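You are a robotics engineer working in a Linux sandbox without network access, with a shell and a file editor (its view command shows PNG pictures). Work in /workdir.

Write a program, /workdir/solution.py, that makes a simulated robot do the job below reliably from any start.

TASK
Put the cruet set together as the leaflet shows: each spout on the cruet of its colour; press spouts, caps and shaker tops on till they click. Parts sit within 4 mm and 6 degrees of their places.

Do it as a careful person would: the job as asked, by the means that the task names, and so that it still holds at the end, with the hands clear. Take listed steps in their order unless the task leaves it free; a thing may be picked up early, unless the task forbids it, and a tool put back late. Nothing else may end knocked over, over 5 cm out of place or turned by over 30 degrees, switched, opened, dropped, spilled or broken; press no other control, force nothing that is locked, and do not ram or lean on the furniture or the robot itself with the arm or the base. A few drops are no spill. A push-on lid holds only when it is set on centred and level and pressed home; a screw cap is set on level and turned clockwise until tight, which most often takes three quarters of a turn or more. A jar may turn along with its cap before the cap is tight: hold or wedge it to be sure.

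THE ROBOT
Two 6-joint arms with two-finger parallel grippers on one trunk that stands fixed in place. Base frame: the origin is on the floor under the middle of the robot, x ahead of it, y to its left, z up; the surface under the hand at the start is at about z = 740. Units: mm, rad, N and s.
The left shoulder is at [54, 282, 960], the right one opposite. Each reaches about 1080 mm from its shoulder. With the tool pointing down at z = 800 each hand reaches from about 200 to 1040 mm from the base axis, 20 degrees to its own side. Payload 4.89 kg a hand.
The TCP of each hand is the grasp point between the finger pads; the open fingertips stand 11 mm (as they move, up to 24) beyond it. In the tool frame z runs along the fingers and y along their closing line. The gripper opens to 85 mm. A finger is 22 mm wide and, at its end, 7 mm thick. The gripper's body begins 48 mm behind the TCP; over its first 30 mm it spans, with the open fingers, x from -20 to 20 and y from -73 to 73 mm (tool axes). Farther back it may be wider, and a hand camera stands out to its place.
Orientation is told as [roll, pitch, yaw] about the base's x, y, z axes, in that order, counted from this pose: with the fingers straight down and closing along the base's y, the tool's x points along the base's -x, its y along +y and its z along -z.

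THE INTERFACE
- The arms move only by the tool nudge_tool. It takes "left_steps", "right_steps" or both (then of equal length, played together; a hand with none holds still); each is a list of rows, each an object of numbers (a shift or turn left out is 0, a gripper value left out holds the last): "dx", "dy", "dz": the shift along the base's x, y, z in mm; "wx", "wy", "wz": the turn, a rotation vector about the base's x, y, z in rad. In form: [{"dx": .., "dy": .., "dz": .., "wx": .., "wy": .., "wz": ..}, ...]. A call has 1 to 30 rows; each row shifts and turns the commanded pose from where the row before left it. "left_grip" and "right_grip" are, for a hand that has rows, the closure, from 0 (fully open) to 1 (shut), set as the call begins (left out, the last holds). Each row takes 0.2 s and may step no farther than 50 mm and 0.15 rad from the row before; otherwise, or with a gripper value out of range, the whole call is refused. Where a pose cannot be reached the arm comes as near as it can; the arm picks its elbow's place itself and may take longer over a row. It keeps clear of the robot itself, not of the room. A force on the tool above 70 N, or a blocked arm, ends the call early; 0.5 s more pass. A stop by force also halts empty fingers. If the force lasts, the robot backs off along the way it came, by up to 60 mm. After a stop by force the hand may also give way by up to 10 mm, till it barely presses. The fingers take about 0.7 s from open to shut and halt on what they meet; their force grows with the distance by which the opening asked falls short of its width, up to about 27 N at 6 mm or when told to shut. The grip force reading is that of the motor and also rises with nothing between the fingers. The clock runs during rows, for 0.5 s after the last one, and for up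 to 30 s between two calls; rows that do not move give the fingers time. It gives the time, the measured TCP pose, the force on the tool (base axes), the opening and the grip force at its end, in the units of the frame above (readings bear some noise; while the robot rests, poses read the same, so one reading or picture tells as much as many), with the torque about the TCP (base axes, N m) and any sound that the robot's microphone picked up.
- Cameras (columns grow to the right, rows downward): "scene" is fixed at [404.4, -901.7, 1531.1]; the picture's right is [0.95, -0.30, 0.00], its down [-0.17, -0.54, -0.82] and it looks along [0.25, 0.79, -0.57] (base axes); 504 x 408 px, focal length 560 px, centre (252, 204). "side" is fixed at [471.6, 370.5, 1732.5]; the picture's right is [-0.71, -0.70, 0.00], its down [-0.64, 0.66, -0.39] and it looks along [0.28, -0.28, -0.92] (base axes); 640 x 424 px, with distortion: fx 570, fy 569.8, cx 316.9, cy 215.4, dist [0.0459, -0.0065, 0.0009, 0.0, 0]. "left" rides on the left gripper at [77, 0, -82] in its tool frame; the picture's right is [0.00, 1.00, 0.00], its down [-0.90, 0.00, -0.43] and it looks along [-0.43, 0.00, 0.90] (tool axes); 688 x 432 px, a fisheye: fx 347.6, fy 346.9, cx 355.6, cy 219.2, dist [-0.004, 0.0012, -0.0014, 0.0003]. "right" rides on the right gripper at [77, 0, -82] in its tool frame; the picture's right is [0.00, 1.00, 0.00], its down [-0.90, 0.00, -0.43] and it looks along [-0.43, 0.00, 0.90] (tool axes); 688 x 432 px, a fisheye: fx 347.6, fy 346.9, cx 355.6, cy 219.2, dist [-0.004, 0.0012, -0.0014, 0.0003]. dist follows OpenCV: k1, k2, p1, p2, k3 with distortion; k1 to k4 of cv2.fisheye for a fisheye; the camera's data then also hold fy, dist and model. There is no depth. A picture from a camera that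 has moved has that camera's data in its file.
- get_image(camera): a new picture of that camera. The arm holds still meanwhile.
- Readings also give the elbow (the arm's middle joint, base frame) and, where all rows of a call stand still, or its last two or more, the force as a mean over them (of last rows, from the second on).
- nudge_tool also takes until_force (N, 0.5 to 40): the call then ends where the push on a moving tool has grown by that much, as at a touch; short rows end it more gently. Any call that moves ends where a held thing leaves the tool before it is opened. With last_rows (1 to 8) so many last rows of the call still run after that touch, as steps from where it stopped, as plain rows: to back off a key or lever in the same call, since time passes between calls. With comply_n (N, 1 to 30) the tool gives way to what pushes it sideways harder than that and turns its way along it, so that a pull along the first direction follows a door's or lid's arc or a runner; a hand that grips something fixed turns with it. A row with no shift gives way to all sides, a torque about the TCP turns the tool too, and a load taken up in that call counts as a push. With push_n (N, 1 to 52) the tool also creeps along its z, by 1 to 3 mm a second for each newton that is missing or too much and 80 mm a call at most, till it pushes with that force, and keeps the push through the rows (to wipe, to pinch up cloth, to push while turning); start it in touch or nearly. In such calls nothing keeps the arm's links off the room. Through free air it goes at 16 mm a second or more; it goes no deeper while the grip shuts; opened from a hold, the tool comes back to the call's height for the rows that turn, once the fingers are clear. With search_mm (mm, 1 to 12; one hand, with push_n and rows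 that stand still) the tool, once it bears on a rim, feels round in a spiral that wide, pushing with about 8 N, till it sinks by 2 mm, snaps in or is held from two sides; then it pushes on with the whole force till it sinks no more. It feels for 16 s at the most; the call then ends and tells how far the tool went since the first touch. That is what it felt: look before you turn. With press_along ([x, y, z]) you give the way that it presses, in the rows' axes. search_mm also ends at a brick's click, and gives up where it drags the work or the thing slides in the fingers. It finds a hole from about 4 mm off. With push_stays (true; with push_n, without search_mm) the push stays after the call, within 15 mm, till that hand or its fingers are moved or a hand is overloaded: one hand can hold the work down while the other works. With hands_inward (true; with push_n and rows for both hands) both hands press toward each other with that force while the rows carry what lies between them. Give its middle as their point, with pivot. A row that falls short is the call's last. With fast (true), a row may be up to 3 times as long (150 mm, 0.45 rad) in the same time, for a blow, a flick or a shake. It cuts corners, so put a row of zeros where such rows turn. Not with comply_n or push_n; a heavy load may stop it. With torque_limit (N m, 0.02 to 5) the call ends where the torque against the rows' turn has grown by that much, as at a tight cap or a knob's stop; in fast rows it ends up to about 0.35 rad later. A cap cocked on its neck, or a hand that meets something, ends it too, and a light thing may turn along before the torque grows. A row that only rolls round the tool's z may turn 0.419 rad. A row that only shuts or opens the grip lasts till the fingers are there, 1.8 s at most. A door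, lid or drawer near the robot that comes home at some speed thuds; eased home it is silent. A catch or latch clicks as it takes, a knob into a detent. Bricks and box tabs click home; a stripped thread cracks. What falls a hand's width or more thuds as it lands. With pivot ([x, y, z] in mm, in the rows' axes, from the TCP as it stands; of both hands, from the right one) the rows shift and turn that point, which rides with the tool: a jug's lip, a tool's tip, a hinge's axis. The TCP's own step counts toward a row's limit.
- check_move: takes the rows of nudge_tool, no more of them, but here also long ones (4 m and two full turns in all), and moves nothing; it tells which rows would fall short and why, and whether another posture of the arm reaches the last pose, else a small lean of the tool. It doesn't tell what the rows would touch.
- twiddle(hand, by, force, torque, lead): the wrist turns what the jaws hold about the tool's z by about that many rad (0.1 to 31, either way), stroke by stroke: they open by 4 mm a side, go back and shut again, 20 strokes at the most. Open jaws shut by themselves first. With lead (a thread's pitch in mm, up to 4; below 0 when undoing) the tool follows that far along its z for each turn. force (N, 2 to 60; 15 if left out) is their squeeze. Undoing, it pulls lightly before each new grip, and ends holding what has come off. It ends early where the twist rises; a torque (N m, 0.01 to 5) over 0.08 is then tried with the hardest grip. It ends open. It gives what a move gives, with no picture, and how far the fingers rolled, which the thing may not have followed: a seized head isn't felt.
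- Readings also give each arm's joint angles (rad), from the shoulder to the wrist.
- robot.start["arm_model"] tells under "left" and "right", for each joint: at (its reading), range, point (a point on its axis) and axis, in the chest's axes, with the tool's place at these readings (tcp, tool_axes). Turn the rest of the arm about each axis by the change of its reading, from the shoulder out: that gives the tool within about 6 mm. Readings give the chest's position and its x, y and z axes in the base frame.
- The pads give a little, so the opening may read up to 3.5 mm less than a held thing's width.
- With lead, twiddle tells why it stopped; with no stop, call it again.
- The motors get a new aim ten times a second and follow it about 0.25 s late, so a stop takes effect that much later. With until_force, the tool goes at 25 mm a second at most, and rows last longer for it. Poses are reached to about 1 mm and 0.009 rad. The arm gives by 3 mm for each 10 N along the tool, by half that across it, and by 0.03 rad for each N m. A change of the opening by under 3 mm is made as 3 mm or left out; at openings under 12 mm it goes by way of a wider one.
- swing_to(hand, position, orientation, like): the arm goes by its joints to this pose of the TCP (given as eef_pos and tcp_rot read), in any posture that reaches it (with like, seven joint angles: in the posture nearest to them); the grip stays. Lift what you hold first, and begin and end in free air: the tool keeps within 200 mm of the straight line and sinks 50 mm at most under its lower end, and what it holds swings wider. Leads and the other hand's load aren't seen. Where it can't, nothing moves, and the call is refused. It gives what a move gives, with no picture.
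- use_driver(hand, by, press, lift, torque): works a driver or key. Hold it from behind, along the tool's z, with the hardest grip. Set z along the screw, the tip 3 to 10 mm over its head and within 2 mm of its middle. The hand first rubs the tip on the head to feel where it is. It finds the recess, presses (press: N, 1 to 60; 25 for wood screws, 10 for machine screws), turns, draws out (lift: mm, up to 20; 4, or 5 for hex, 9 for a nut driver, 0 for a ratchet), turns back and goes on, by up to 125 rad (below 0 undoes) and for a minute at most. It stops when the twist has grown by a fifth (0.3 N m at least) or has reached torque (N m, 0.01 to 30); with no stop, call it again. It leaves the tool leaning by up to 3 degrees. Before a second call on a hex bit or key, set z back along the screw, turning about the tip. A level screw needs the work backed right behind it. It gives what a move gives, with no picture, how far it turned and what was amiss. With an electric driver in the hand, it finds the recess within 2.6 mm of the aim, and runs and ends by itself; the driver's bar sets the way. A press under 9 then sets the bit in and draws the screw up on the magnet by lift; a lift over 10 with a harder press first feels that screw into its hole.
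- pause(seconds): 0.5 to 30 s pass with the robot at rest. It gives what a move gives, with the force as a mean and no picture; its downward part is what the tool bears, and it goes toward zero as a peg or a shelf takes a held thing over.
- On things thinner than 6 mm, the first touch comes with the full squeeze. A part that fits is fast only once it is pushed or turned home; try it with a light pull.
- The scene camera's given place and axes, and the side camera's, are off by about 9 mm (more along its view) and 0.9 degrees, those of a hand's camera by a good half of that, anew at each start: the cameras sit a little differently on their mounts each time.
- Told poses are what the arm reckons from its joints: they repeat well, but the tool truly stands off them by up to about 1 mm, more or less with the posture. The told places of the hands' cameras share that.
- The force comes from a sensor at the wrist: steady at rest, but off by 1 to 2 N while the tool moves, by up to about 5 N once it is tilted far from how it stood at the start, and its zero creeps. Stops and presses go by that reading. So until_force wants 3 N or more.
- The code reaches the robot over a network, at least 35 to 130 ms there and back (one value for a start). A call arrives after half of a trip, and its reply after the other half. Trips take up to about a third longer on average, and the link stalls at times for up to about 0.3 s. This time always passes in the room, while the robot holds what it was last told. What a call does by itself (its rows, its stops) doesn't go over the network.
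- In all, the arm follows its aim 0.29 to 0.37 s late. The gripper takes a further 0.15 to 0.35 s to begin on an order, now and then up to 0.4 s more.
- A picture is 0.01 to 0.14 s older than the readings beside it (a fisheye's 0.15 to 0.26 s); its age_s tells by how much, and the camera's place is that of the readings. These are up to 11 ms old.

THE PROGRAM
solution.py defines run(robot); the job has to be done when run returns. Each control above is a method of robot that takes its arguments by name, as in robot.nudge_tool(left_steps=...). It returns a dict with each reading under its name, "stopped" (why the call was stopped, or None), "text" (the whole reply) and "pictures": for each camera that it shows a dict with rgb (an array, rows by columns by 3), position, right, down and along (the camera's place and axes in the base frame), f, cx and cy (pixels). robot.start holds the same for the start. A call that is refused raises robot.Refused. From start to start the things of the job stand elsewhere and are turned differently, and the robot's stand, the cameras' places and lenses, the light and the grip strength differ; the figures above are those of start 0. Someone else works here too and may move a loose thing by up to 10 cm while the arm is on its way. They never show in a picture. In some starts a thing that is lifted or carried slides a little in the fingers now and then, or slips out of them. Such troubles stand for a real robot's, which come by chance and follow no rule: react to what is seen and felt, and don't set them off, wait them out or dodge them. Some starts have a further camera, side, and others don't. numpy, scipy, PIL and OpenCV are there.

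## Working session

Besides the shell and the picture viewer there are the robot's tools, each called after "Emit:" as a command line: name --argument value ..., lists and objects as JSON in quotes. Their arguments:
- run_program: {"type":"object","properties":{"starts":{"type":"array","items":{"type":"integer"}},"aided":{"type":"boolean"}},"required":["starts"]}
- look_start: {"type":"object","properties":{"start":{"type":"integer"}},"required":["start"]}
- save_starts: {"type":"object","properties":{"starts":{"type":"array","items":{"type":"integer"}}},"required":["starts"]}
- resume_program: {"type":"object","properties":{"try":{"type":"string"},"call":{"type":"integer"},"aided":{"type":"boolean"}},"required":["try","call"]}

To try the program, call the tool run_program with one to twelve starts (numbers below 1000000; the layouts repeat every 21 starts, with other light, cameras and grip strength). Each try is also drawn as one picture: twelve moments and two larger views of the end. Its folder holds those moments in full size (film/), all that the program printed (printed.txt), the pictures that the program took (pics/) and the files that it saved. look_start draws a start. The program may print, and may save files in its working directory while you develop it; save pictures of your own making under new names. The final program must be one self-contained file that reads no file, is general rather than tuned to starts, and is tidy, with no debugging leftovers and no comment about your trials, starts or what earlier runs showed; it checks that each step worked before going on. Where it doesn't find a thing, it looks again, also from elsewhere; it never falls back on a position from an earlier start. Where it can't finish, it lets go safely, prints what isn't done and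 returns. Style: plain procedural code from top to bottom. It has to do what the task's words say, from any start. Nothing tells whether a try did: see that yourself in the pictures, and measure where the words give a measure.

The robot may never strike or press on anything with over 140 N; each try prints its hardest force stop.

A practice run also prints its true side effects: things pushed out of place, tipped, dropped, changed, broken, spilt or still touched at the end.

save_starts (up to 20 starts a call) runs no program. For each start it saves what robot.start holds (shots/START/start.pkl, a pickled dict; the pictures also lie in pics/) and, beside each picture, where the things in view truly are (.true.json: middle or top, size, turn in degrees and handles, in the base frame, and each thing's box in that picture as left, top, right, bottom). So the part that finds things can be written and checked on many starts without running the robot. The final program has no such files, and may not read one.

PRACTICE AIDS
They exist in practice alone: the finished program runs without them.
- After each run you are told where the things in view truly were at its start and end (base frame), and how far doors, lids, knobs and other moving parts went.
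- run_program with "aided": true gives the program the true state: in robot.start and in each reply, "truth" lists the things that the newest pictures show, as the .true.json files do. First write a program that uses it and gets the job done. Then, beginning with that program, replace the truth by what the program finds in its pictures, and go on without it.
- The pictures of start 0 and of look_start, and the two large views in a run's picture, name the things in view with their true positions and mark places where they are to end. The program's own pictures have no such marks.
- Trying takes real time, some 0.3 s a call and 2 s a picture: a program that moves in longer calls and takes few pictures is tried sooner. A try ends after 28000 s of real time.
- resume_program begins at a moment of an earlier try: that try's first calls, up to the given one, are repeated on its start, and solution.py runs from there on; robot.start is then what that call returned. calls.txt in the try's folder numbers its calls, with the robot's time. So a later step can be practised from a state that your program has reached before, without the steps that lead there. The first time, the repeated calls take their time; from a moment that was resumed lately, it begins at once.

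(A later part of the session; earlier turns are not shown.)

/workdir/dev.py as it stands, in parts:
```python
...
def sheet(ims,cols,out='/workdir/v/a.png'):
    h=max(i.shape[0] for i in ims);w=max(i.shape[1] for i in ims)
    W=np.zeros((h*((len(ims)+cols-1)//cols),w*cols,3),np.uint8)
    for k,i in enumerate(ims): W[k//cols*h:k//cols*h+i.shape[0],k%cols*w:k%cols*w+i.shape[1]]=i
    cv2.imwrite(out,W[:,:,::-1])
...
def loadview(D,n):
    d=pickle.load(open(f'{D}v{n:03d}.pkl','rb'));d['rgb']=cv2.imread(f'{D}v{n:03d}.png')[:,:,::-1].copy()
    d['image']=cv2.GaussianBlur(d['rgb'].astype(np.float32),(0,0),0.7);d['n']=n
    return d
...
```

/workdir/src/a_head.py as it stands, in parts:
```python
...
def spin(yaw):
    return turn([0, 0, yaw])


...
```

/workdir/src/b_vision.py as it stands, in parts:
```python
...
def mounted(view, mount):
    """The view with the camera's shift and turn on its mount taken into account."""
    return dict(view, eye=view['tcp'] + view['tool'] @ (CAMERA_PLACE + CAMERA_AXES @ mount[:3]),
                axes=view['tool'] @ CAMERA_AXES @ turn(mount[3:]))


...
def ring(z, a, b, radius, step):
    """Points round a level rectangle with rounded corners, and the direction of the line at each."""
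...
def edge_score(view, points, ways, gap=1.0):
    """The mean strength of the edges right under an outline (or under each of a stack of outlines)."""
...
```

```bash
cd /workdir; cat hooks.py exp1.py exp2.py dev.py build.py; ls runs runs/006_start0 runs/006_start0/film; cat runs/006_start0/log.txt
```

```text
# ---- DEV HOOKS
import pickle as _pk, time as _tm
np.set_printoptions(precision=2,suppress=True,linewidth=200)
_LOG=open('log.txt','w'); _N={'v':0,'c':0}
def log(*a): print(*a,file=_LOG,flush=True)
_send=send
def send(rows,**o):
    ok=_send(rows,**o); r=state['reply']; h=state['hand']; _N['c']+=(len(rows)+29)//30
    extra=[l for l in r['text'].split('\n') if not l.startswith(('t:','left_','right_','chest','left joints','right joints'))]
    ex=' | '.join(extra).replace("the force on the tool changed by as much as was asked; the commanded pose now lies on the row's line, as far along as the tool got",'TOUCH').replace(' (left hand)','')
    d=np.sum(rows,0)
    log(f"  #{_N['c']} t={r['t']} n={len(rows)} d={np.round(d[:3],1)} {o if o else ''} p={r[h+'_eef_pos']} F={r[h+'_wrist_force']} T={r[h+'_wrist_torque']} w={r[h+'_gripper_width']} {ex}".replace(', ',','))
    return ok
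_look=look
def look():
    v=_look(); _N['v']+=1; _N['c']+=1
    d={k:x for k,x in v.items() if k not in('image','rgb','clear')}; d['mount']=state['mount']; d['truth']=state['reply'].get('truth')
    _pk.dump(d,open(f"v{_N['v']:03d}.pkl",'wb')); cv2.imwrite(f"v{_N['v']:03d}.png",v['rgb'][:,:,::-1])
    v['n']=_N['v']
    log(f"  #{_N['c']} VIEW {_N['v']}")
    return v
def truth(name,k=0):
    t=[t for t in state['reply']['truth'] if name in t['name']][k]
    return np.array([*t['centre'][:2],t['foot_top_z'][0]]),spin(np.radians(t['yaw']))
def logtruth(name):
    for t in state['reply'].get('truth',[]):
        if name in t['name']: log('   TRUTH',t['name'],t['centre'],t['yaw'],'tilt',t['tilt'])
def show(f): return f"{f['shape']} {f['place']} yaw {np.degrees(yaw_of(f['axes'])):.2f} tilt {np.degrees(np.arccos(min(1,f['axes'][2,2]))):.1f} score {f['score']:.2f} n {f['count']}"
def begin(robot):
    state.update(robot=robot,reply=robot.start,mount=np.zeros(6))
    take_hand('right'); move((np.array([330.,-420,1150]),tool_axes(0)))
    take_hand('left')
    p,r=truth('stand'); b=bearing_at(p)
    views=[]
    move((at_height(p-60*heading(b),1000),tool_axes(b)))
    for yaw,pitch,z,off in ((-1.9,0,885,-25),(-0.6,0,885,-25),(0.7,0,885,-25),(2.0,0,885,-25),(0,-0.45,900,-40),(0,0.35,880,0)):
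        q=at_height(p+off*heading(b),z); R=tool_axes(b+yaw,pitch)
        while not reachable(q,R): q=q-5*heading(b)
        move((q,R),still=3); views.append(look())
    state['mount'],(p,r),res=fit_mount(views,dict(place=p,axes=r))
    log('mount',state['mount'][:3],np.degrees(state['mount'][3:]),p,np.degrees(yaw_of(r)),res)
    return p,r
def run(robot):
    sp,sr=begin(robot)
    tp,tr=truth('short')
    tp=at_height(tp,740); back=tr[:,1]*np.sign(tr[:,1]@(tp-state['shoulder'])); by=np.arctan2(back[1],back[0])
    tr=spin(by-np.pi/2)
    move((at_height(state['place'],930),tool_axes(by)),(at_height(tp-back*70,930),tool_axes(by,-0.15)),still=3)
    v=look(); tray=fit(v,'tray',*search(v,'tray',tp,tr,6,2),[5,5,0,0,0,.05]); log(show(tray)); log(show(fit(v,'tray',tray['place'],tray['axes'],[5,5,5,0,0,.05])))
    rim=tray['place']-tray['axes'][:,1]*148
    R=tool_axes(by+np.pi/2)
    move((at_height(rim,800),R),left_grip=0.75,still=3); look()
    shift([0,0,747+24.4-800],step=10,until_force=4)
    set_opening(0); send([np.zeros(6)]*3); look()
    shift(-back*80,step=10,still=2); look()
    set_opening(20); logtruth('divider')
    shift([0,0,100])
    for k,(name,idx) in enumerate((('short',0),('short',1),('long',0))):
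        p,r=truth(name,idx); e=r[:,0]*np.sign(r[:,0]@(p-state['shoulder']))
        yaw=np.arctan2(-e[1],-e[0]); pitch=np.radians([15,25,40][k]); R=tool_axes(yaw,pitch)
        off=[0,0,30][k]
        grasp=p-e*off+[0,0,34-12]-R[:,2]*24.6
        log('reach',posture(grasp,R),posture(grasp+[0,0,50],R))
        move((at_height(state['place'],880),state['axes']),(grasp+[0,0,45],R),left_grip=0.72); send([np.zeros(6)]*3)
        v=look(); f=fit(v,name,*search(v,name,p,r,4,1),[3,3,0,0,0,.05]); log(show(f)); log(show(fit(v,name,f['place'],f['axes'],[3,3,3,0,0,.05])))
        p,r=f['place'],f['axes']; e=r[:,0]*np.sign(r[:,0]@e); R=tool_axes(np.arctan2(-e[1],-e[0]),pitch)
        grasp=p-e*off+[0,0,34-12]-R[:,2]*24.6
        move((grasp+[0,0,20],R),(grasp,R),step=10,still=2)
        set_opening(0); send([np.zeros(6)]*3); v=look()
        P,RR=v['tcp'],v['tool']; hp,hr=RR.T@(p-P),RR.T@r; log('held',hp)
        f=fit(v,name,p,r,[3,1,3,0.02,0.05,.02],frame=r); log(show(f))
        shift([0,0,20],step=5,still=2); shift([0,0,50],still=3); v=look()
        f=fit(v,name,v['tcp']+v['tool']@hp,v['tool']@hr,[3,1,3,0.02,0.05,.02],frame=r); log(show(f),v['tool'].T@(f['place']-v['tcp']))
        tgt=sp+[0,0,6]+(sr[:,0]*[28,-28,0][k]); best=None
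        for s in (0,np.pi):
            TR=sr@spin((np.pi/2 if k<2 else 0)+s); R=TR@hr.T; P=tgt-R@hp
            d=posture(P+[0,0,50],R); log(d)
            if abs(d[1])<2.9 and (best is None or d[0]<best[0]): best=(d[0],TR)
        TR=best[1]; R=TR@hr.T; P=tgt-R@hp
        move((P+[0,0,75],R),still=3); v=look()
        f=fit(v,'stand',sp,sr,[3,3,0,0,0,.03]); log(show(f))
        f=fit(v,name,v['tcp']+v['tool']@hp,v['tool']@hr,[3,1,3,0.02,0.05,.02],frame=TR); log(show(f),v['tool'].T@(f['place']-v['tcp']))
        move((P+[0,0,46],R),step=10,still=3); look(); log('target',P)
        shift([0,0,-48],step=4,until_force=5); look(); logtruth('divider')
        set_opening(20); shift([0,0,60],still=2); logtruth('divider'); logtruth('stand'); look()
import glob,pickle,json,os,numpy as np,cv2
def source(): return ''.join(open(f).read() for f in sorted(glob.glob('/workdir/src/*.py')))
G={'__name__':'sol'}
exec(compile(source(),'sol','exec'),G)
globals().update({k:v for k,v in G.items() if not k.startswith('__')})
state['mount']=np.zeros(6)
def oldview(f):
    p=pickle.load(open(f,'rb'));l=p['last']
    return make_view({k:v for k,v in p.items() if k not in('last','reply')},l['left_eef_pos'],l['left_gripper_width'])
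def draw(view,things,scale=2,mask=False,crop=None):
    im=cv2.resize(view['rgb'],None,fx=scale,fy=scale,interpolation=cv2.INTER_CUBIC)
    if mask:
        m=cv2.resize(clear_mask(view),None,fx=scale,fy=scale)>.5
        cs,_=cv2.findContours(m.astype(np.uint8),cv2.RETR_LIST,cv2.CHAIN_APPROX_NONE);cv2.drawContours(im,cs,-1,(0,255,0),1)
    for t in things:
        pts,_=outline(view,t['shape'],t['place'],t['axes'])
        for u in project(view,t['place']+pts@t['axes'].T): cv2.circle(im,tuple(np.round(((u+.5)*scale-.5)*16).astype(int)),14,(255,0,255),-1,cv2.LINE_AA,4)
    if crop is not None:
        c=np.round(project(view,crop[0])*scale).astype(int);h=crop[1]*scale
        im=cv2.getRectSubPix(im,(2*h,2*h),(float(c[0]),float(c[1])))
    return im
def sheet(ims,cols,out='/workdir/v/a.png'):
    h=max(i.shape[0] for i in ims);w=max(i.shape[1] for i in ims)
    W=np.zeros((h*((len(ims)+cols-1)//cols),w*cols,3),np.uint8)
    for k,i in enumerate(ims): W[k//cols*h:k//cols*h+i.shape[0],k%cols*w:k%cols*w+i.shape[1]]=i
    cv2.imwrite(out,W[:,:,::-1])
def lastrun(start=None): return sorted(glob.glob('/workdir/runs/*_start'+('*' if start is None else str(start))))[-1]+'/'
def loadview(D,n):
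    d=pickle.load(open(f'{D}v{n:03d}.pkl','rb'));d['rgb']=cv2.imread(f'{D}v{n:03d}.png')[:,:,::-1].copy()
    d['image']=cv2.GaussianBlur(d['rgb'].astype(np.float32),(0,0),0.7);d['n']=n
    return d
np.set_printoptions(precision=2,suppress=True,linewidth=170)
import sys,glob
src=''.join(open(f).read() for f in sorted(glob.glob('/workdir/src/*.py')))
for f in sys.argv[1:]: src+=open(f).read()
open('/workdir/solution.py','w').write(src.rstrip('\n')+'\n')
compile(src,'s','exec')
runs:
002_start0
003_start6
004_start6
005_start0
006_start0

runs/006_start0:
calls.txt
film
film.png
log.txt
pics
printed.txt
solution.py
v001.pkl
v001.png
v002.pkl
v002.png
v003.pkl
v003.png
v004.pkl
v004.png
v005.pkl
v005.png
v006.pkl
v006.png
v007.pkl
v007.png
v008.pkl
v008.png
v009.pkl
v009.png
v010.pkl
v010.png
v011.pkl
v011.png
v012.pkl
v012.png
v013.pkl
v013.png
v014.pkl
v014.png
v015.pkl
v015.png
v016.pkl
v016.png
v017.pkl
v017.png
v018.pkl
v018.png
v019.pkl
v019.png
v020.pkl
v020.png
v021.pkl
v021.png
v022.pkl
v022.png
v023.pkl
v023.png
v024.pkl
v024.png
v025.pkl
v025.png
v026.pkl
v026.png
v027.pkl
v027.png
v028.pkl
v028.png
v029.pkl
v029.png
v030.pkl
v030.png
v031.pkl
v031.png

runs/006_start0/film:
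00_0s.png
01_16s.png
02_24s.png
03_39s.png
04_53s.png
05_63s.png
06_69s.png
07_81s.png
08_94s.png
09_106s.png
10_116s.png
11_125s.png
  #1 t=2.3 n=8 d=[-230.8 -226.4   91.9]  p=[330.0,-419.4,1149.6] F=[0.3,0.7,-0.2] T=[-0.11,0.07,0.03] w=85.2 
  #2 t=3.9 n=4 d=[  63.5 -148.9  -67.7]  p=[735.5,110.8,999.9] F=[-0.3,0.1,-0.1] T=[-0.01,-0.05,0.02] w=85.2 
  #3 t=8.4 n=19 d=[  33.9   -8.6 -115. ]  p=[769.2,102.6,885.0] F=[-0.3,-0.3,0.7] T=[0.02,-0.06,0.01] w=85.2 
  #4 VIEW 1
  #5 t=12.0 n=14 d=[ 0.2 -0.2  0. ]  p=[769.1,102.6,884.8] F=[-0.5,0.1,-0.2] T=[-0.01,-0.08,0.02] w=85.2 
  #6 VIEW 2
  #7 t=15.5 n=14 d=[ 0.3 -0.2  0.1]  p=[769.1,102.6,885.0] F=[-0.1,-0.2,-0.1] T=[0.02,-0.03,0.02] w=85.2 
  #8 VIEW 3
  #9 t=19.1 n=14 d=[ 0.3 -0.2  0. ]  p=[769.1,102.7,885.2] F=[-0.3,0.0,0.1] T=[0.0,-0.06,0.02] w=85.2 
  #10 VIEW 4
  #11 t=23.8 n=20 d=[-14.3   3.5  14.9]  p=[755.9,106.5,900.1] F=[0.1,-0.8,-1.6] T=[0.1,-0.1,0.02] w=85.2 
  #12 VIEW 5
  #13 t=26.6 n=10 d=[ 38.5 -10.1 -20. ]  p=[794.4,96.8,880.2] F=[-0.5,0.0,1.2] T=[-0.03,-0.14,-0.01] w=85.2 
  #14 VIEW 6
mount [ -1.18   1.47 -10.38] [ 0.44 -0.25  0.12] [794.84  96.58 740.88] 142.43987706483873 0.1573490170249571
  #15 t=33.1 n=14 d=[125.4 212.7  49.9]  p=[919.8,309.6,930.1] F=[-0.5,0.0,-0.5] T=[0.02,-0.09,0.02] w=85.2 
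  #16 VIEW 7
tray [973.45 264.58 740.  ] yaw -128.73 tilt 0.0 score 0.47 n 581
tray [974.42 265.64 736.95] yaw -128.78 tilt 0.0 score 0.60 n 583
  #17 t=37.0 n=16 d=[ -61.7   47.9 -130. ] {'left_grip': 0.75} p=[858.3,357.3,800.0] F=[-0.1,-0.2,0.2] T=[0.04,0.0,0.02] w=21.6 
  #18 VIEW 8
  #19 t=38.9 n=3 d=[  0.    0.  -28.6] {'until_force': 4} p=[858.4,357.7,770.9] F=[-0.1,0.2,0.4] T=[-0.01,-0.02,0.02] w=21.6 
  #20 t=40.4 n=1 d=[0. 0. 0.] {'left_grip': 1.0} p=[858.4,357.7,771.0] F=[-0.5,-0.1,0.7] T=[0.08,-0.17,0.13] w=3.9 
  #21 t=41.7 n=3 d=[0. 0. 0.]  p=[858.4,357.7,771.0] F=[-0.2,0.3,1.1] T=[-0.14,0.01,0.08] w=3.9 
  #22 VIEW 9
  #23 t=44.5 n=10 d=[-62.2  50.3   0. ]  p=[796.2,407.7,771.0] F=[-0.3,0.0,1.0] T=[0.01,-0.06,0.03] w=3.6 
  #24 VIEW 10
  #25 t=45.8 n=1 d=[0. 0. 0.] {'left_grip': 0.7652582159624413} p=[796.2,407.7,771.0] F=[0.1,-0.2,0.3] T=[0.03,0.0,0.01] w=20.1 
   TRUTH short divider [911.0, 315.0, 761.0] -129.0 tilt 0
   TRUTH short divider [954.0, 280.0, 761.0] -129.0 tilt 0
   TRUTH long divider [997.0, 246.0, 761.0] -129.0 tilt 0
  #26 t=47.1 n=3 d=[  0.   0. 100.]  p=[795.7,407.9,870.8] F=[-0.7,0.5,-0.6] T=[-0.05,-0.09,0.02] w=20.1 
reach (np.float64(714.7962135593978), np.float64(-2.237845216625933), np.float64(-0.030408849171070895)) (np.float64(719.8499658215745), np.float64(-2.237845216625933), np.float64(-0.030408849171070895))
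  #27 t=53.1 n=27 d=[111.  -97.5 -36.5] {'left_grip': 0.72} p=[907.8,309.0,835.8] F=[-0.3,0.5,0.4] T=[-0.08,-0.05,0.0] w=24.0 
  #28 t=54.4 n=3 d=[0. 0. 0.]  p=[907.8,309.3,836.0] F=[-0.5,0.6,0.2] T=[-0.09,-0.08,0.0] w=24.0 
  #29 VIEW 11
short [911.38 315.04 744.  ] yaw -128.82 tilt 0.0 score 0.48 n 118
short [911.39 315.05 744.51] yaw -128.82 tilt 0.0 score 0.48 n 118
  #30 t=56.8 n=8 d=[  0.4   0.  -45. ]  p=[908.6,309.0,791.2] F=[-0.5,0.1,0.2] T=[-0.01,-0.1,0.01] w=24.0 
  #31 t=58.3 n=1 d=[0. 0. 0.] {'left_grip': 1.0} p=[908.5,309.0,791.2] F=[-0.8,0.4,0.1] T=[-0.02,-0.1,-0.01] w=6.0 
  #32 t=59.6 n=3 d=[0. 0. 0.]  p=[908.5,309.0,791.2] F=[-0.8,0.3,0.3] T=[-0.01,-0.1,0.0] w=6.0 
  #33 VIEW 12
held [-5.95 -1.42 47.28]
short [911.71 313.96 744.1 ] yaw -128.74 tilt 1.0 score 0.50 n 93
  #34 t=61.7 n=7 d=[ 0.  0. 20.]  p=[908.4,309.1,810.7] F=[0.0,-0.2,-0.4] T=[0.06,-0.03,-0.01] w=6.0 
  #35 t=63.4 n=5 d=[ 0.  0. 50.]  p=[908.2,308.9,860.3] F=[0.0,0.6,-0.3] T=[-0.09,-0.04,-0.01] w=6.0 
  #36 VIEW 13
short [911.61 314.06 813.46] yaw -128.80 tilt 1.0 score 0.55 n 93 [-6.2  -0.46 46.83]
(np.float64(661.1795207165848), np.float64(-1.9204197417635065), np.float64(-0.3182820462701153))
(np.float64(695.2874728167828), np.float64(1.050056049590372), np.float64(-0.1510873053580108))
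  #37 t=66.0 n=9 d=[-138.2 -201.7    8.7]  p=[770.2,107.4,869.3] F=[0.2,0.3,-0.4] T=[-0.01,0.03,0.01] w=6.0 
  #38 VIEW 14
stand [794.76  96.55 740.88] yaw 142.45 tilt 0.0 score 0.52 n 412
short [773.49 112.48 822.48] yaw -127.38 tilt 0.9 score 0.49 n 93 [-6.38 -0.53 46.77]
  #39 t=67.9 n=6 d=[ -0.1   0.1 -29.1]  p=[770.3,107.7,840.7] F=[0.2,0.0,-0.1] T=[0.01,0.01,0.02] w=6.0 
  #40 VIEW 15
target [769.9  107.55 794.08]
  #41 t=69.4 n=13 d=[  0.   0. -48.] {'until_force': 5} p=[770.1,107.8,832.7] F=[0.0,0.5,1.4] T=[-0.08,0.01,0.02] w=6.0 stopped in row 4: TOUCH
  #42 VIEW 16
   TRUTH short divider [773.0, 113.0, 803.0] -127.0 tilt 1
   TRUTH short divider [954.0, 280.0, 761.0] -129.0 tilt 0
   TRUTH long divider [997.0, 245.0, 761.0] -129.0 tilt 0
  #43 t=70.8 n=1 d=[0. 0. 0.] {'left_grip': 0.7652582159624413} p=[770.1,107.8,832.7] F=[0.0,0.0,1.0] T=[-0.04,0.02,0.0] w=20.1 
  #44 t=72.2 n=4 d=[ 0.  0. 60.]  p=[770.0,107.4,893.0] F=[-0.3,0.3,-0.9] T=[-0.02,-0.07,-0.03] w=20.1 
   TRUTH short divider [771.0, 111.0, 786.0] -127.0 tilt 19
   TRUTH short divider [954.0, 280.0, 761.0] -129.0 tilt 0
   TRUTH long divider [997.0, 245.0, 761.0] -129.0 tilt 0
   TRUTH marble cruet stand [794.0, 96.0, 763.0] 143.0 tilt 0
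  #45 VIEW 17
reach (np.float64(746.6682715302773), np.float64(-2.1847992974379986), np.float64(-0.11218083408088181)) (np.float64(749.8938485049082), np.float64(-2.1847992974379986), np.float64(-0.11218083408088181))
  #46 t=75.3 n=7 d=[177.4 164.3 -59.5] {'left_grip': 0.72} p=[947.8,271.5,833.4] F=[-0.7,0.2,-0.4] T=[-0.02,-0.13,-0.05] w=24.0 
  #47 t=77.4 n=3 d=[0. 0. 0.]  p=[948.1,272.1,833.5] F=[-0.6,0.2,-0.4] T=[-0.01,-0.13,-0.05] w=24.0 
  #48 VIEW 18
short [954.52 280.18 744.  ] yaw -128.85 tilt 0.0 score 0.44 n 118
short [954.5  280.16 744.63] yaw -128.86 tilt 0.0 score 0.44 n 118
  #49 t=79.8 n=8 d=[  0.5   0.2 -45. ]  p=[948.2,272.3,788.2] F=[0.1,-0.3,0.6] T=[0.03,0.0,0.01] w=24.0 
  #50 t=81.0 n=1 d=[0. 0. 0.] {'left_grip': 1.0} p=[948.2,272.3,788.3] F=[0.1,-0.3,0.5] T=[0.05,0.0,0.02] w=6.0 
  #51 t=82.3 n=3 d=[0. 0. 0.]  p=[948.2,272.3,788.3] F=[0.0,-0.4,0.7] T=[0.04,-0.01,0.02] w=6.0 
  #52 VIEW 19
held [-9.38 -0.05 44.46]
short [954.34 280.   744.46] yaw -129.27 tilt 0.4 score 0.45 n 72
  #53 t=84.5 n=7 d=[ 0.  0. 20.]  p=[948.5,272.2,808.1] F=[-0.1,0.2,-0.6] T=[0.0,-0.04,-0.03] w=6.0 
  #54 t=86.1 n=5 d=[ 0.  0. 50.]  p=[948.1,272.1,858.2] F=[-0.2,0.4,-0.7] T=[-0.03,-0.06,-0.04] w=6.0 
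  #55 VIEW 20
short [954.29 279.77 814.71] yaw -129.38 tilt 0.1 score 0.63 n 73 [-9.26 -0.03 43.62]
(np.float64(706.2750596805895), np.float64(-1.8689787261239839), np.float64(-0.39070607852405537))
(np.float64(765.0568451637266), np.float64(1.0061252611246647), np.float64(-0.14094203268412445))
  #56 t=88.7 n=9 d=[-137.3 -200.7    8. ]  p=[810.9,72.1,866.0] F=[-0.2,0.4,-0.3] T=[-0.04,-0.05,-0.03] w=6.0 
  #57 VIEW 21
stand [795.04  96.6  740.88] yaw 142.45 tilt 0.0 score 0.54 n 401
short [817.04  80.24 822.96] yaw -127.89 tilt 0.1 score 0.40 n 73 [-8.82 -0.01 43.35]
  #58 t=90.7 n=6 d=[  0.   -0.2 -28.9]  p=[811.4,71.8,837.1] F=[-0.5,0.1,0.1] T=[-0.03,-0.07,-0.02] w=6.0 
  #59 VIEW 22
target [810.9   71.48 791.18]
  #60 t=94.0 n=13 d=[  0.   0. -48.] {'until_force': 5} p=[811.4,71.6,796.2] F=[-1.1,0.1,1.1] T=[0.0,-0.1,0.02] w=6.0 stopped in row 13: TOUCH
  #61 VIEW 23
   TRUTH short divider [771.0, 111.0, 786.0] -127.0 tilt 19
   TRUTH short divider [817.0, 80.0, 769.0] -128.0 tilt 0
   TRUTH long divider [997.0, 245.0, 761.0] -129.0 tilt 0
  #62 t=95.4 n=1 d=[0. 0. 0.] {'left_grip': 0.7652582159624413} p=[811.4,71.7,796.2] F=[-0.7,0.1,0.1] T=[-0.01,-0.12,-0.02] w=20.1 
  #63 t=96.9 n=4 d=[ 0.  0. 60.]  p=[811.2,71.8,856.2] F=[-0.6,0.1,-0.2] T=[0.0,-0.1,-0.04] w=20.1 
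   TRUTH short divider [771.0, 111.0, 786.0] -127.0 tilt 19
   TRUTH short divider [817.0, 80.0, 769.0] -128.0 tilt 0
   TRUTH long divider [997.0, 245.0, 761.0] -129.0 tilt 0
   TRUTH marble cruet stand [794.0, 96.0, 763.0] 143.0 tilt 0
  #64 VIEW 24
reach (np.float64(771.3890945395008), np.float64(-2.12876852039024), np.float64(-0.2346956690640159)) (np.float64(771.4664811336266), np.float64(-2.12876852039024), np.float64(-0.2346956690640159))
  #65 t=99.7 n=6 d=[156.8 137.7 -26.4] {'left_grip': 0.72} p=[968.3,208.1,830.7] F=[-0.7,0.7,-0.3] T=[-0.06,-0.13,-0.13] w=24.0 
  #66 t=101.8 n=3 d=[0. 0. 0.]  p=[968.8,209.0,829.5] F=[-0.5,-0.1,0.2] T=[-0.02,-0.07,-0.05] w=24.0 
  #67 VIEW 25
long [997.28 245.32 744.  ] yaw -129.02 tilt 0.0 score 0.49 n 174
long [997.07 245.05 742.71] yaw -129.03 tilt 0.0 score 0.49 n 174
  #68 t=104.2 n=8 d=[  0.3   0.3 -45. ]  p=[968.5,209.4,784.9] F=[-0.5,0.0,0.5] T=[-0.03,-0.04,-0.06] w=24.0 
  #69 t=105.7 n=1 d=[0. 0. 0.] {'left_grip': 1.0} p=[968.5,209.4,784.9] F=[-0.5,-0.2,0.7] T=[0.0,-0.03,-0.04] w=6.0 
  #70 t=106.9 n=3 d=[0. 0. 0.]  p=[968.5,209.4,784.9] F=[-0.4,-0.2,0.6] T=[-0.01,-0.01,-0.03] w=6.0 
  #71 VIEW 26
held [ 9.22 -0.57 60.87]
long [996.78 244.28 741.9 ] yaw -128.94 tilt 0.7 score 0.47 n 126
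  #72 t=109.1 n=7 d=[ 0.  0. 20.]  p=[968.5,209.6,805.1] F=[-0.2,0.1,-0.5] T=[-0.01,-0.08,-0.06] w=6.0 
  #73 t=110.8 n=5 d=[ 0.  0. 50.]  p=[968.5,209.4,855.3] F=[-0.2,0.1,-0.7] T=[0.02,-0.08,-0.06] w=6.0 
  #74 VIEW 27
long [997.31 245.08 814.1 ] yaw -128.94 tilt 1.2 score 0.53 n 126 [ 8.92 -0.41 60.99]
(np.float64(513.5215104014882), np.float64(2.7044912932070746), np.float64(-0.1131290253994367))
(np.float64(919.7053148243555), np.float64(-0.25750605721746334), np.float64(-0.3289337134897543))
  #76 t=115.9 n=42 d=[-210.3  -85.1    7.7]  p=[847.8,160.4,859.2] F=[0.2,-0.6,-0.7] T=[0.11,-0.04,0.02] w=0.0 stopped in row 23: the held thing left the tool; the commanded pose is now the measured one
  #77 VIEW 28
stand [796.16  94.62 740.88] yaw 143.12 tilt 0.0 score 0.51 n 337
long [869.84 155.18 801.94] yaw 49.22 tilt 66.6 score -0.03 n 112 [ 9.4  -0.33 60.86]
  #78 t=120.7 n=20 d=[-89.6 -36.  -25.4]  p=[757.7,124.9,834.0] F=[0.4,-1.0,-1.5] T=[0.07,-0.08,0.04] w=0.0 
  #79 VIEW 29
target [758.2  124.43 787.78]
  #80 t=122.4 n=13 d=[  0.   0. -48.] {'until_force': 5} p=[757.7,124.7,821.6] F=[-0.1,-1.2,-1.4] T=[0.11,-0.13,0.07] w=0.0 stopped in row 5: TOUCH
  #81 VIEW 30
   TRUTH short divider [772.0, 111.0, 786.0] -127.0 tilt 19
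   TRUTH short divider [817.0, 80.0, 769.0] -128.0 tilt 0
   TRUTH long divider [905.0, 251.0, 757.0] 9.0 tilt 84
  #82 t=123.9 n=1 d=[0. 0. 0.] {'left_grip': 0.7652582159624413} p=[758.1,125.3,823.6] F=[-0.1,0.5,1.2] T=[0.03,-0.15,0.08] w=20.1 
  #83 t=125.3 n=4 d=[ 0.  0. 60.]  p=[757.7,125.2,882.2] F=[0.2,-1.1,-2.0] T=[0.04,-0.15,0.05] w=20.1 
   TRUTH short divider [771.0, 111.0, 786.0] -126.0 tilt 19
   TRUTH short divider [817.0, 80.0, 769.0] -128.0 tilt 0
   TRUTH long divider [905.0, 251.0, 757.0] 9.0 tilt 84
   TRUTH marble cruet stand [794.0, 96.0, 763.0] 143.0 tilt 0
  #84 VIEW 31
```

```bash
cd /workdir; python3 mont.py v/a.png 2 1 runs/006_start0/v016.png runs/006_start0/v017.png runs/006_start0/v023.png runs/006_start0/v024.png runs/006_start0/v028.png runs/006_start0/v031.png; cat mont.py; ls runs/002_start0 runs/002_start0/pics | head -60; cat start0/pics/000_left.json; python3 - <<'E'
import json
print(open('/workdir/shots/0/pics/000_scene.true.json').read()[:3000])
E
```

```text
import sys
from PIL import Image
def mont(files,out,cols=2,scale=1.0):
    ims=[Image.open(f).convert('RGB') for f in files]
    ims=[i.resize((int(i.width*scale),int(i.height*scale)),Image.LANCZOS) for i in ims]
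    w=max(i.width for i in ims);h=max(i.height for i in ims)
    W=Image.new('RGB',(w*cols,h*((len(ims)+cols-1)//cols)))
    for k,i in enumerate(ims): W.paste(i,((k%cols)*w,(k//cols)*h))
    W.save(out)
if __name__=='__main__':
    mont(sys.argv[4:],sys.argv[1],int(sys.argv[2]),float(sys.argv[3]))
runs/002_start0:
calls.txt
film
film.png
leaf0.pkl
leaf0.png
leaf1.pkl
leaf1.png
pics
printed.txt
solution.py
stand0.pkl
stand0.png
stand1.pkl
stand1.png
stand2.pkl
stand2.png
teal0.pkl
teal0.png
teal1.pkl
teal1.png
tray0.pkl
tray0.png
tray1.pkl
tray1.png
tray2.pkl
tray2.png

runs/002_start0/pics:
000_left.json
000_left.png
000_right.json
000_right.png
000_scene.json
000_scene.png
000_side.json
000_side.png
002_left.json
002_left.png
004_left.json
004_left.png
006_left.json
006_left.png
009_left.json
009_left.png
011_left.json
011_left.png
015_left.json
015_left.png
017_left.json
017_left.png
020_left.json
020_left.png
023_right.json
023_right.png
026_right.json
026_right.png
{"position": [595.0, 260.3, 1149.6], "right": [0.0, 1.0, -0.0005], "down": [0.9022, 0.0003, 0.4314], "along": [0.4314, -0.0005, -0.9022], "f": 347.6, "cx": 355.6, "cy": 219.2, "fy": 346.9, "dist": [-0.004, 0.0012, -0.0014, 0.0003], "model": "fisheye", "age_s": 0.183}{"time_s": 0.0, "things": [{"name": "marble cruet stand", "centre": [794.0, 96.0, 763.0], "size": [228.0, 130.0, 46.0], "yaw": 143.0, "tilt": 0, "foot_top_z": [740.0, 786.0], "box": [234, 179, 332, 239]}, {"name": "short divider", "centre": [974.0, 265.0, 761.0], "size": [112.0, 6.0, 34.0], "yaw": -129.0, "tilt": 0, "foot_top_z": [744.0, 778.0], "box": [316, 145, 330, 176]}, {"name": "short divider", "centre": [1017.0, 231.0, 761.0], "size": [112.0, 6.0, 34.0], "yaw": -129.0, "tilt": 0, "foot_top_z": [744.0, 778.0], "box": [337, 148, 350, 180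]}, {"name": "long divider", "centre": [1060.0, 196.0, 761.0], "size": [168.0, 6.0, 34.0], "yaw": -129.0, "tilt": 0, "foot_top_z": [744.0, 778.0], "box": [356, 147, 372, 190]}, {"name": "brown soy cruet", "centre": [726.0, -127.0, 788.0], "size": [47.0, 47.0, 88.0], "yaw": -136.0, "tilt": 0, "foot_top_z": [744.0, 832.0], "box": [275, 245, 305, 292]}, {"name": "blue vinegar cruet", "centre": [669.0, -183.0, 788.0], "size": [47.0, 47.0, 88.0], "yaw": -136.0, "tilt": 0, "foot_top_z": [744.0, 832.0], "box": [256, 270, 289, 319]}, {"name": "yellow patis cruet", "centre": [605.0, -245.0, 788.0], "size": [47.0, 47.0, 88.0], "yaw": 180.0, "tilt": 0, "foot_top_z": [744.0, 832.0], "box": [234, 300, 267, 352]}, {"name": "red ketchup cruet", "centre": [670.0, -70.0, 788.0], "size": [47.0, 47.0, 88.0], "yaw": -136.0, "tilt": 0, "foot_top_z": [744.0, 832.0], "box": [239, 233, 269, 280]}, {"name": "square salt shaker", "centre": [613.0, -126.0, 788.0], "size": [47.0, 47.0, 88.0], "yaw": -136.0, "tilt": 0, "foot_top_z": [744.0, 832.0], "box": [219, 257, 251, 305]}, {"name": "square pepper shaker", "centre": [556.0, -181.0, 788.0], "size": [47.0, 47.0, 88.0], "yaw": -136.0, "tilt": 0, "foot_top_z": [744.0, 832.0], "box": [197, 283, 231, 333]}, {"name": "brown cruet spout", "centre": [474.0, -72.0, 760.0], "size": [36.0, 36.0, 32.0], "yaw": -27.0, "tilt": 0, "foot_top_z": [744.0, 776.0], "box": [151, 280, 170, 299]}, {"name": "white spout cap", "centre": [936.0, 391.0, 752.0], "size": [16.0, 16.0, 16.0], "yaw": -129.0, "tilt": 0, "foot_top_z": [744.0, 760.0], "box": [289, 140, 295, 148]}, {"name": "blue cruet spout", "centre": [602.0, 10.0, 760.0], "size": [36.0, 36.0, 32.0], "yaw": -136.0, "tilt": 0, "foot_top_z": [744.0, 776.0], "box": [204, 242, 221, 259]}, {"name": "white spout cap",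 "centre": [905.0, 352.0, 752.0], "size": [16.0, 16.0, 16.0], "yaw": -129.0, "tilt": 0, "foot_top_z": [744.0, 760.0], "box": [284, 148, 290, 156]}, {"name": "yellow cruet spout", "centre": [491.0, -139.0, 760.0], "size": [36.0, 36.0, 32.0], "yaw": 55.0, "tilt": 0, "foot_top_z": [744.0, 776.0], "box": [166, 301, 186, 322]}, {"name": "white spout cap", "centre": [874.0, 313.0, 752.0], "size": [16.0, 16.0, 16.0], "yaw": -129.0, "tilt": 0, "foot_top_z": [744.0, 760.0], "box": [278, 157, 284, 165]}]}
```

View /workdir/v/a.png

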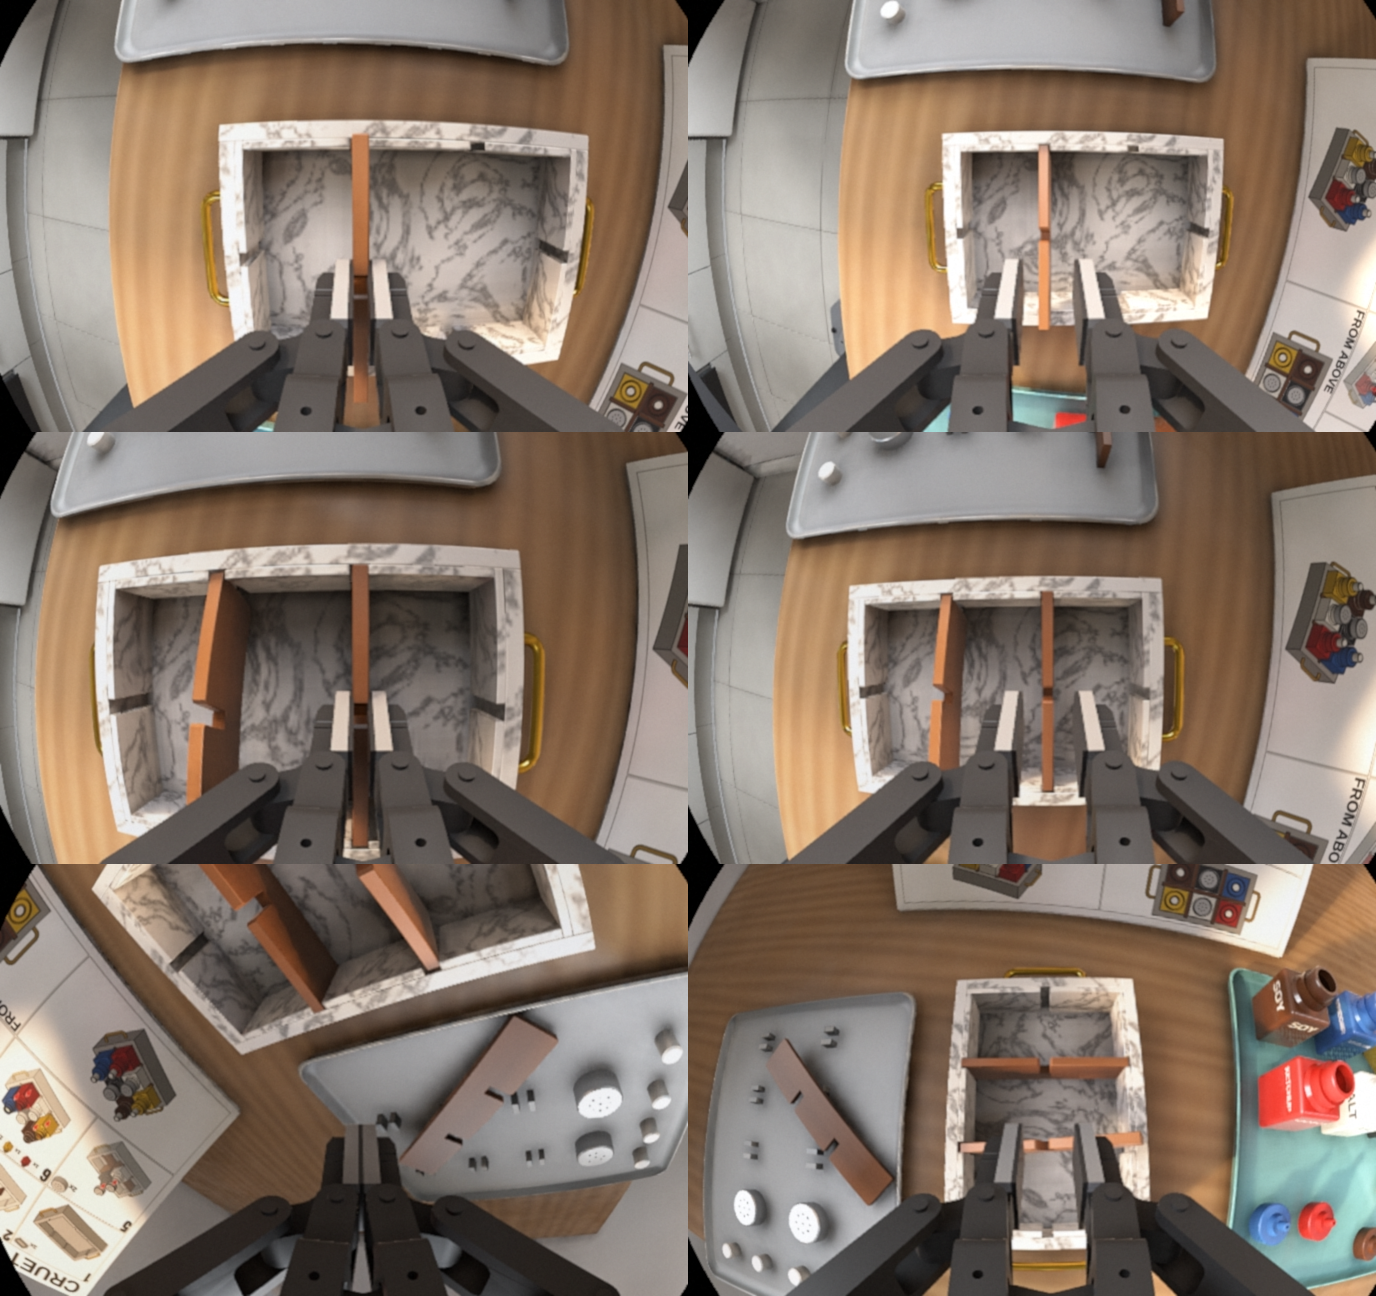

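```bash
cd /workdir; cat > /tmp/t.py <<'E'
import sys; sys.path.insert(0,'/workdir')
from dev import *
D='/workdir/runs/006_start0/'
p=np.array([794.84,96.58,740.88]); r=spin(np.radians(142.44))
m=loadview(D,7)['mount']
for h in np.arange(2,16,1.0):
    sc=[]
    for n in range(1,7):
        v=mounted(loadview(D,n),m)
        pts,ways=ring(h,81,53,0,2)
        sc.append(edge_score(v,p+pts@r.T,ways@r.T))
    print(h,np.array(sc),np.mean(sc))
E
python3 /tmp/t.py; python3 mont.py v/a.png 1 2.5 start0/pics/000_scene.png
```

```text
2.0 [0.08 0.07 0.11 0.06 0.1  0.13] 0.09200438
3.0 [0.06 0.08 0.12 0.07 0.11 0.14] 0.09682602
4.0 [0.05 0.1  0.11 0.08 0.13 0.16] 0.104805075
5.0 [0.04 0.12 0.11 0.08 0.13 0.17] 0.10869489
6.0 [0.05 0.14 0.11 0.09 0.11 0.18] 0.11379691
7.0 [0.07 0.16 0.11 0.09 0.08 0.21] 0.12007926
8.0 [0.08 0.19 0.11 0.1  0.05 0.24] 0.12708065
9.0 [0.09 0.22 0.11 0.13 0.03 0.28] 0.14414985
10.0 [0.13 0.26 0.14 0.17 0.03 0.32] 0.17456122
11.0 [0.17 0.28 0.17 0.22 0.05 0.36] 0.209374
12.0 [0.18 0.3  0.2  0.24 0.07 0.38] 0.2273293
13.0 [0.18 0.3  0.21 0.23 0.08 0.38] 0.22760963
14.0 [0.14 0.28 0.19 0.2  0.06 0.36] 0.20500301
15.0 [0.1  0.26 0.17 0.15 0.05 0.34] 0.17781538
```

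View /workdir/v/a.png

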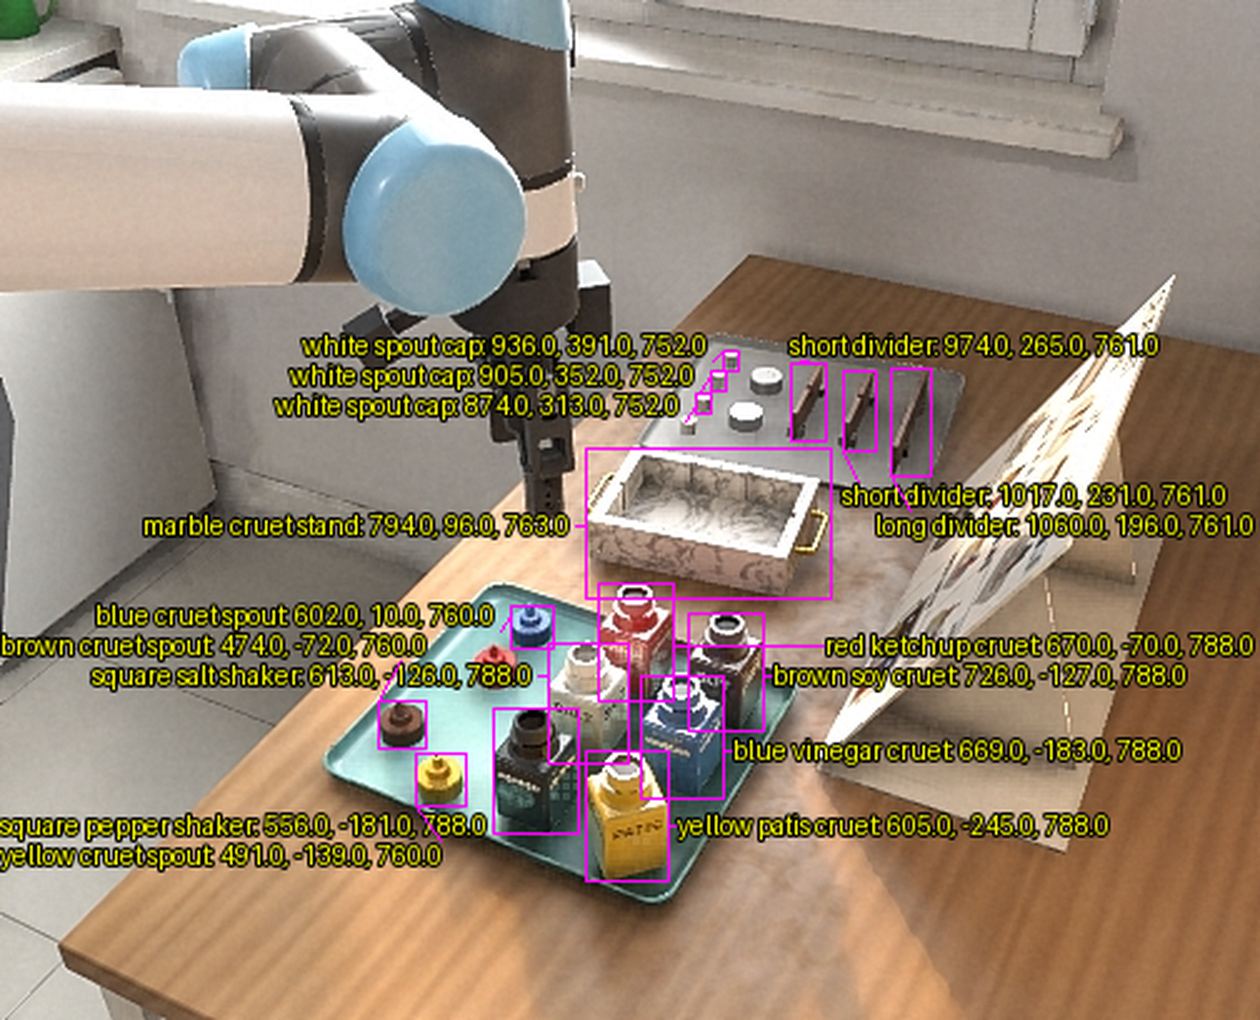

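```bash
cd /workdir
ls shots/0/pics; cat > /tmp/t.py <<'E'
import sys; sys.path.insert(0,'/workdir')
from dev import *
ims=[]
for k in range(20):
    for cam in ('left','right'):
        im=cv2.imread(f'/workdir/shots/{k}/pics/000_{cam}.png')[:,:,::-1]
        im=cv2.resize(im,None,fx=.5,fy=.5,interpolation=cv2.INTER_AREA).copy()
        cv2.putText(im,f'{k}{cam[0]}',(5,20),0,.6,(255,255,0),2)
        ims.append(im)
sheet(ims,5)
E
python3 /tmp/t.py
```

```text
000_left.json
000_left.png
000_left.true.json
000_right.json
000_right.png
000_right.true.json
000_scene.json
000_scene.png
000_scene.true.json
000_side.json
000_side.png
000_side.true.json
```

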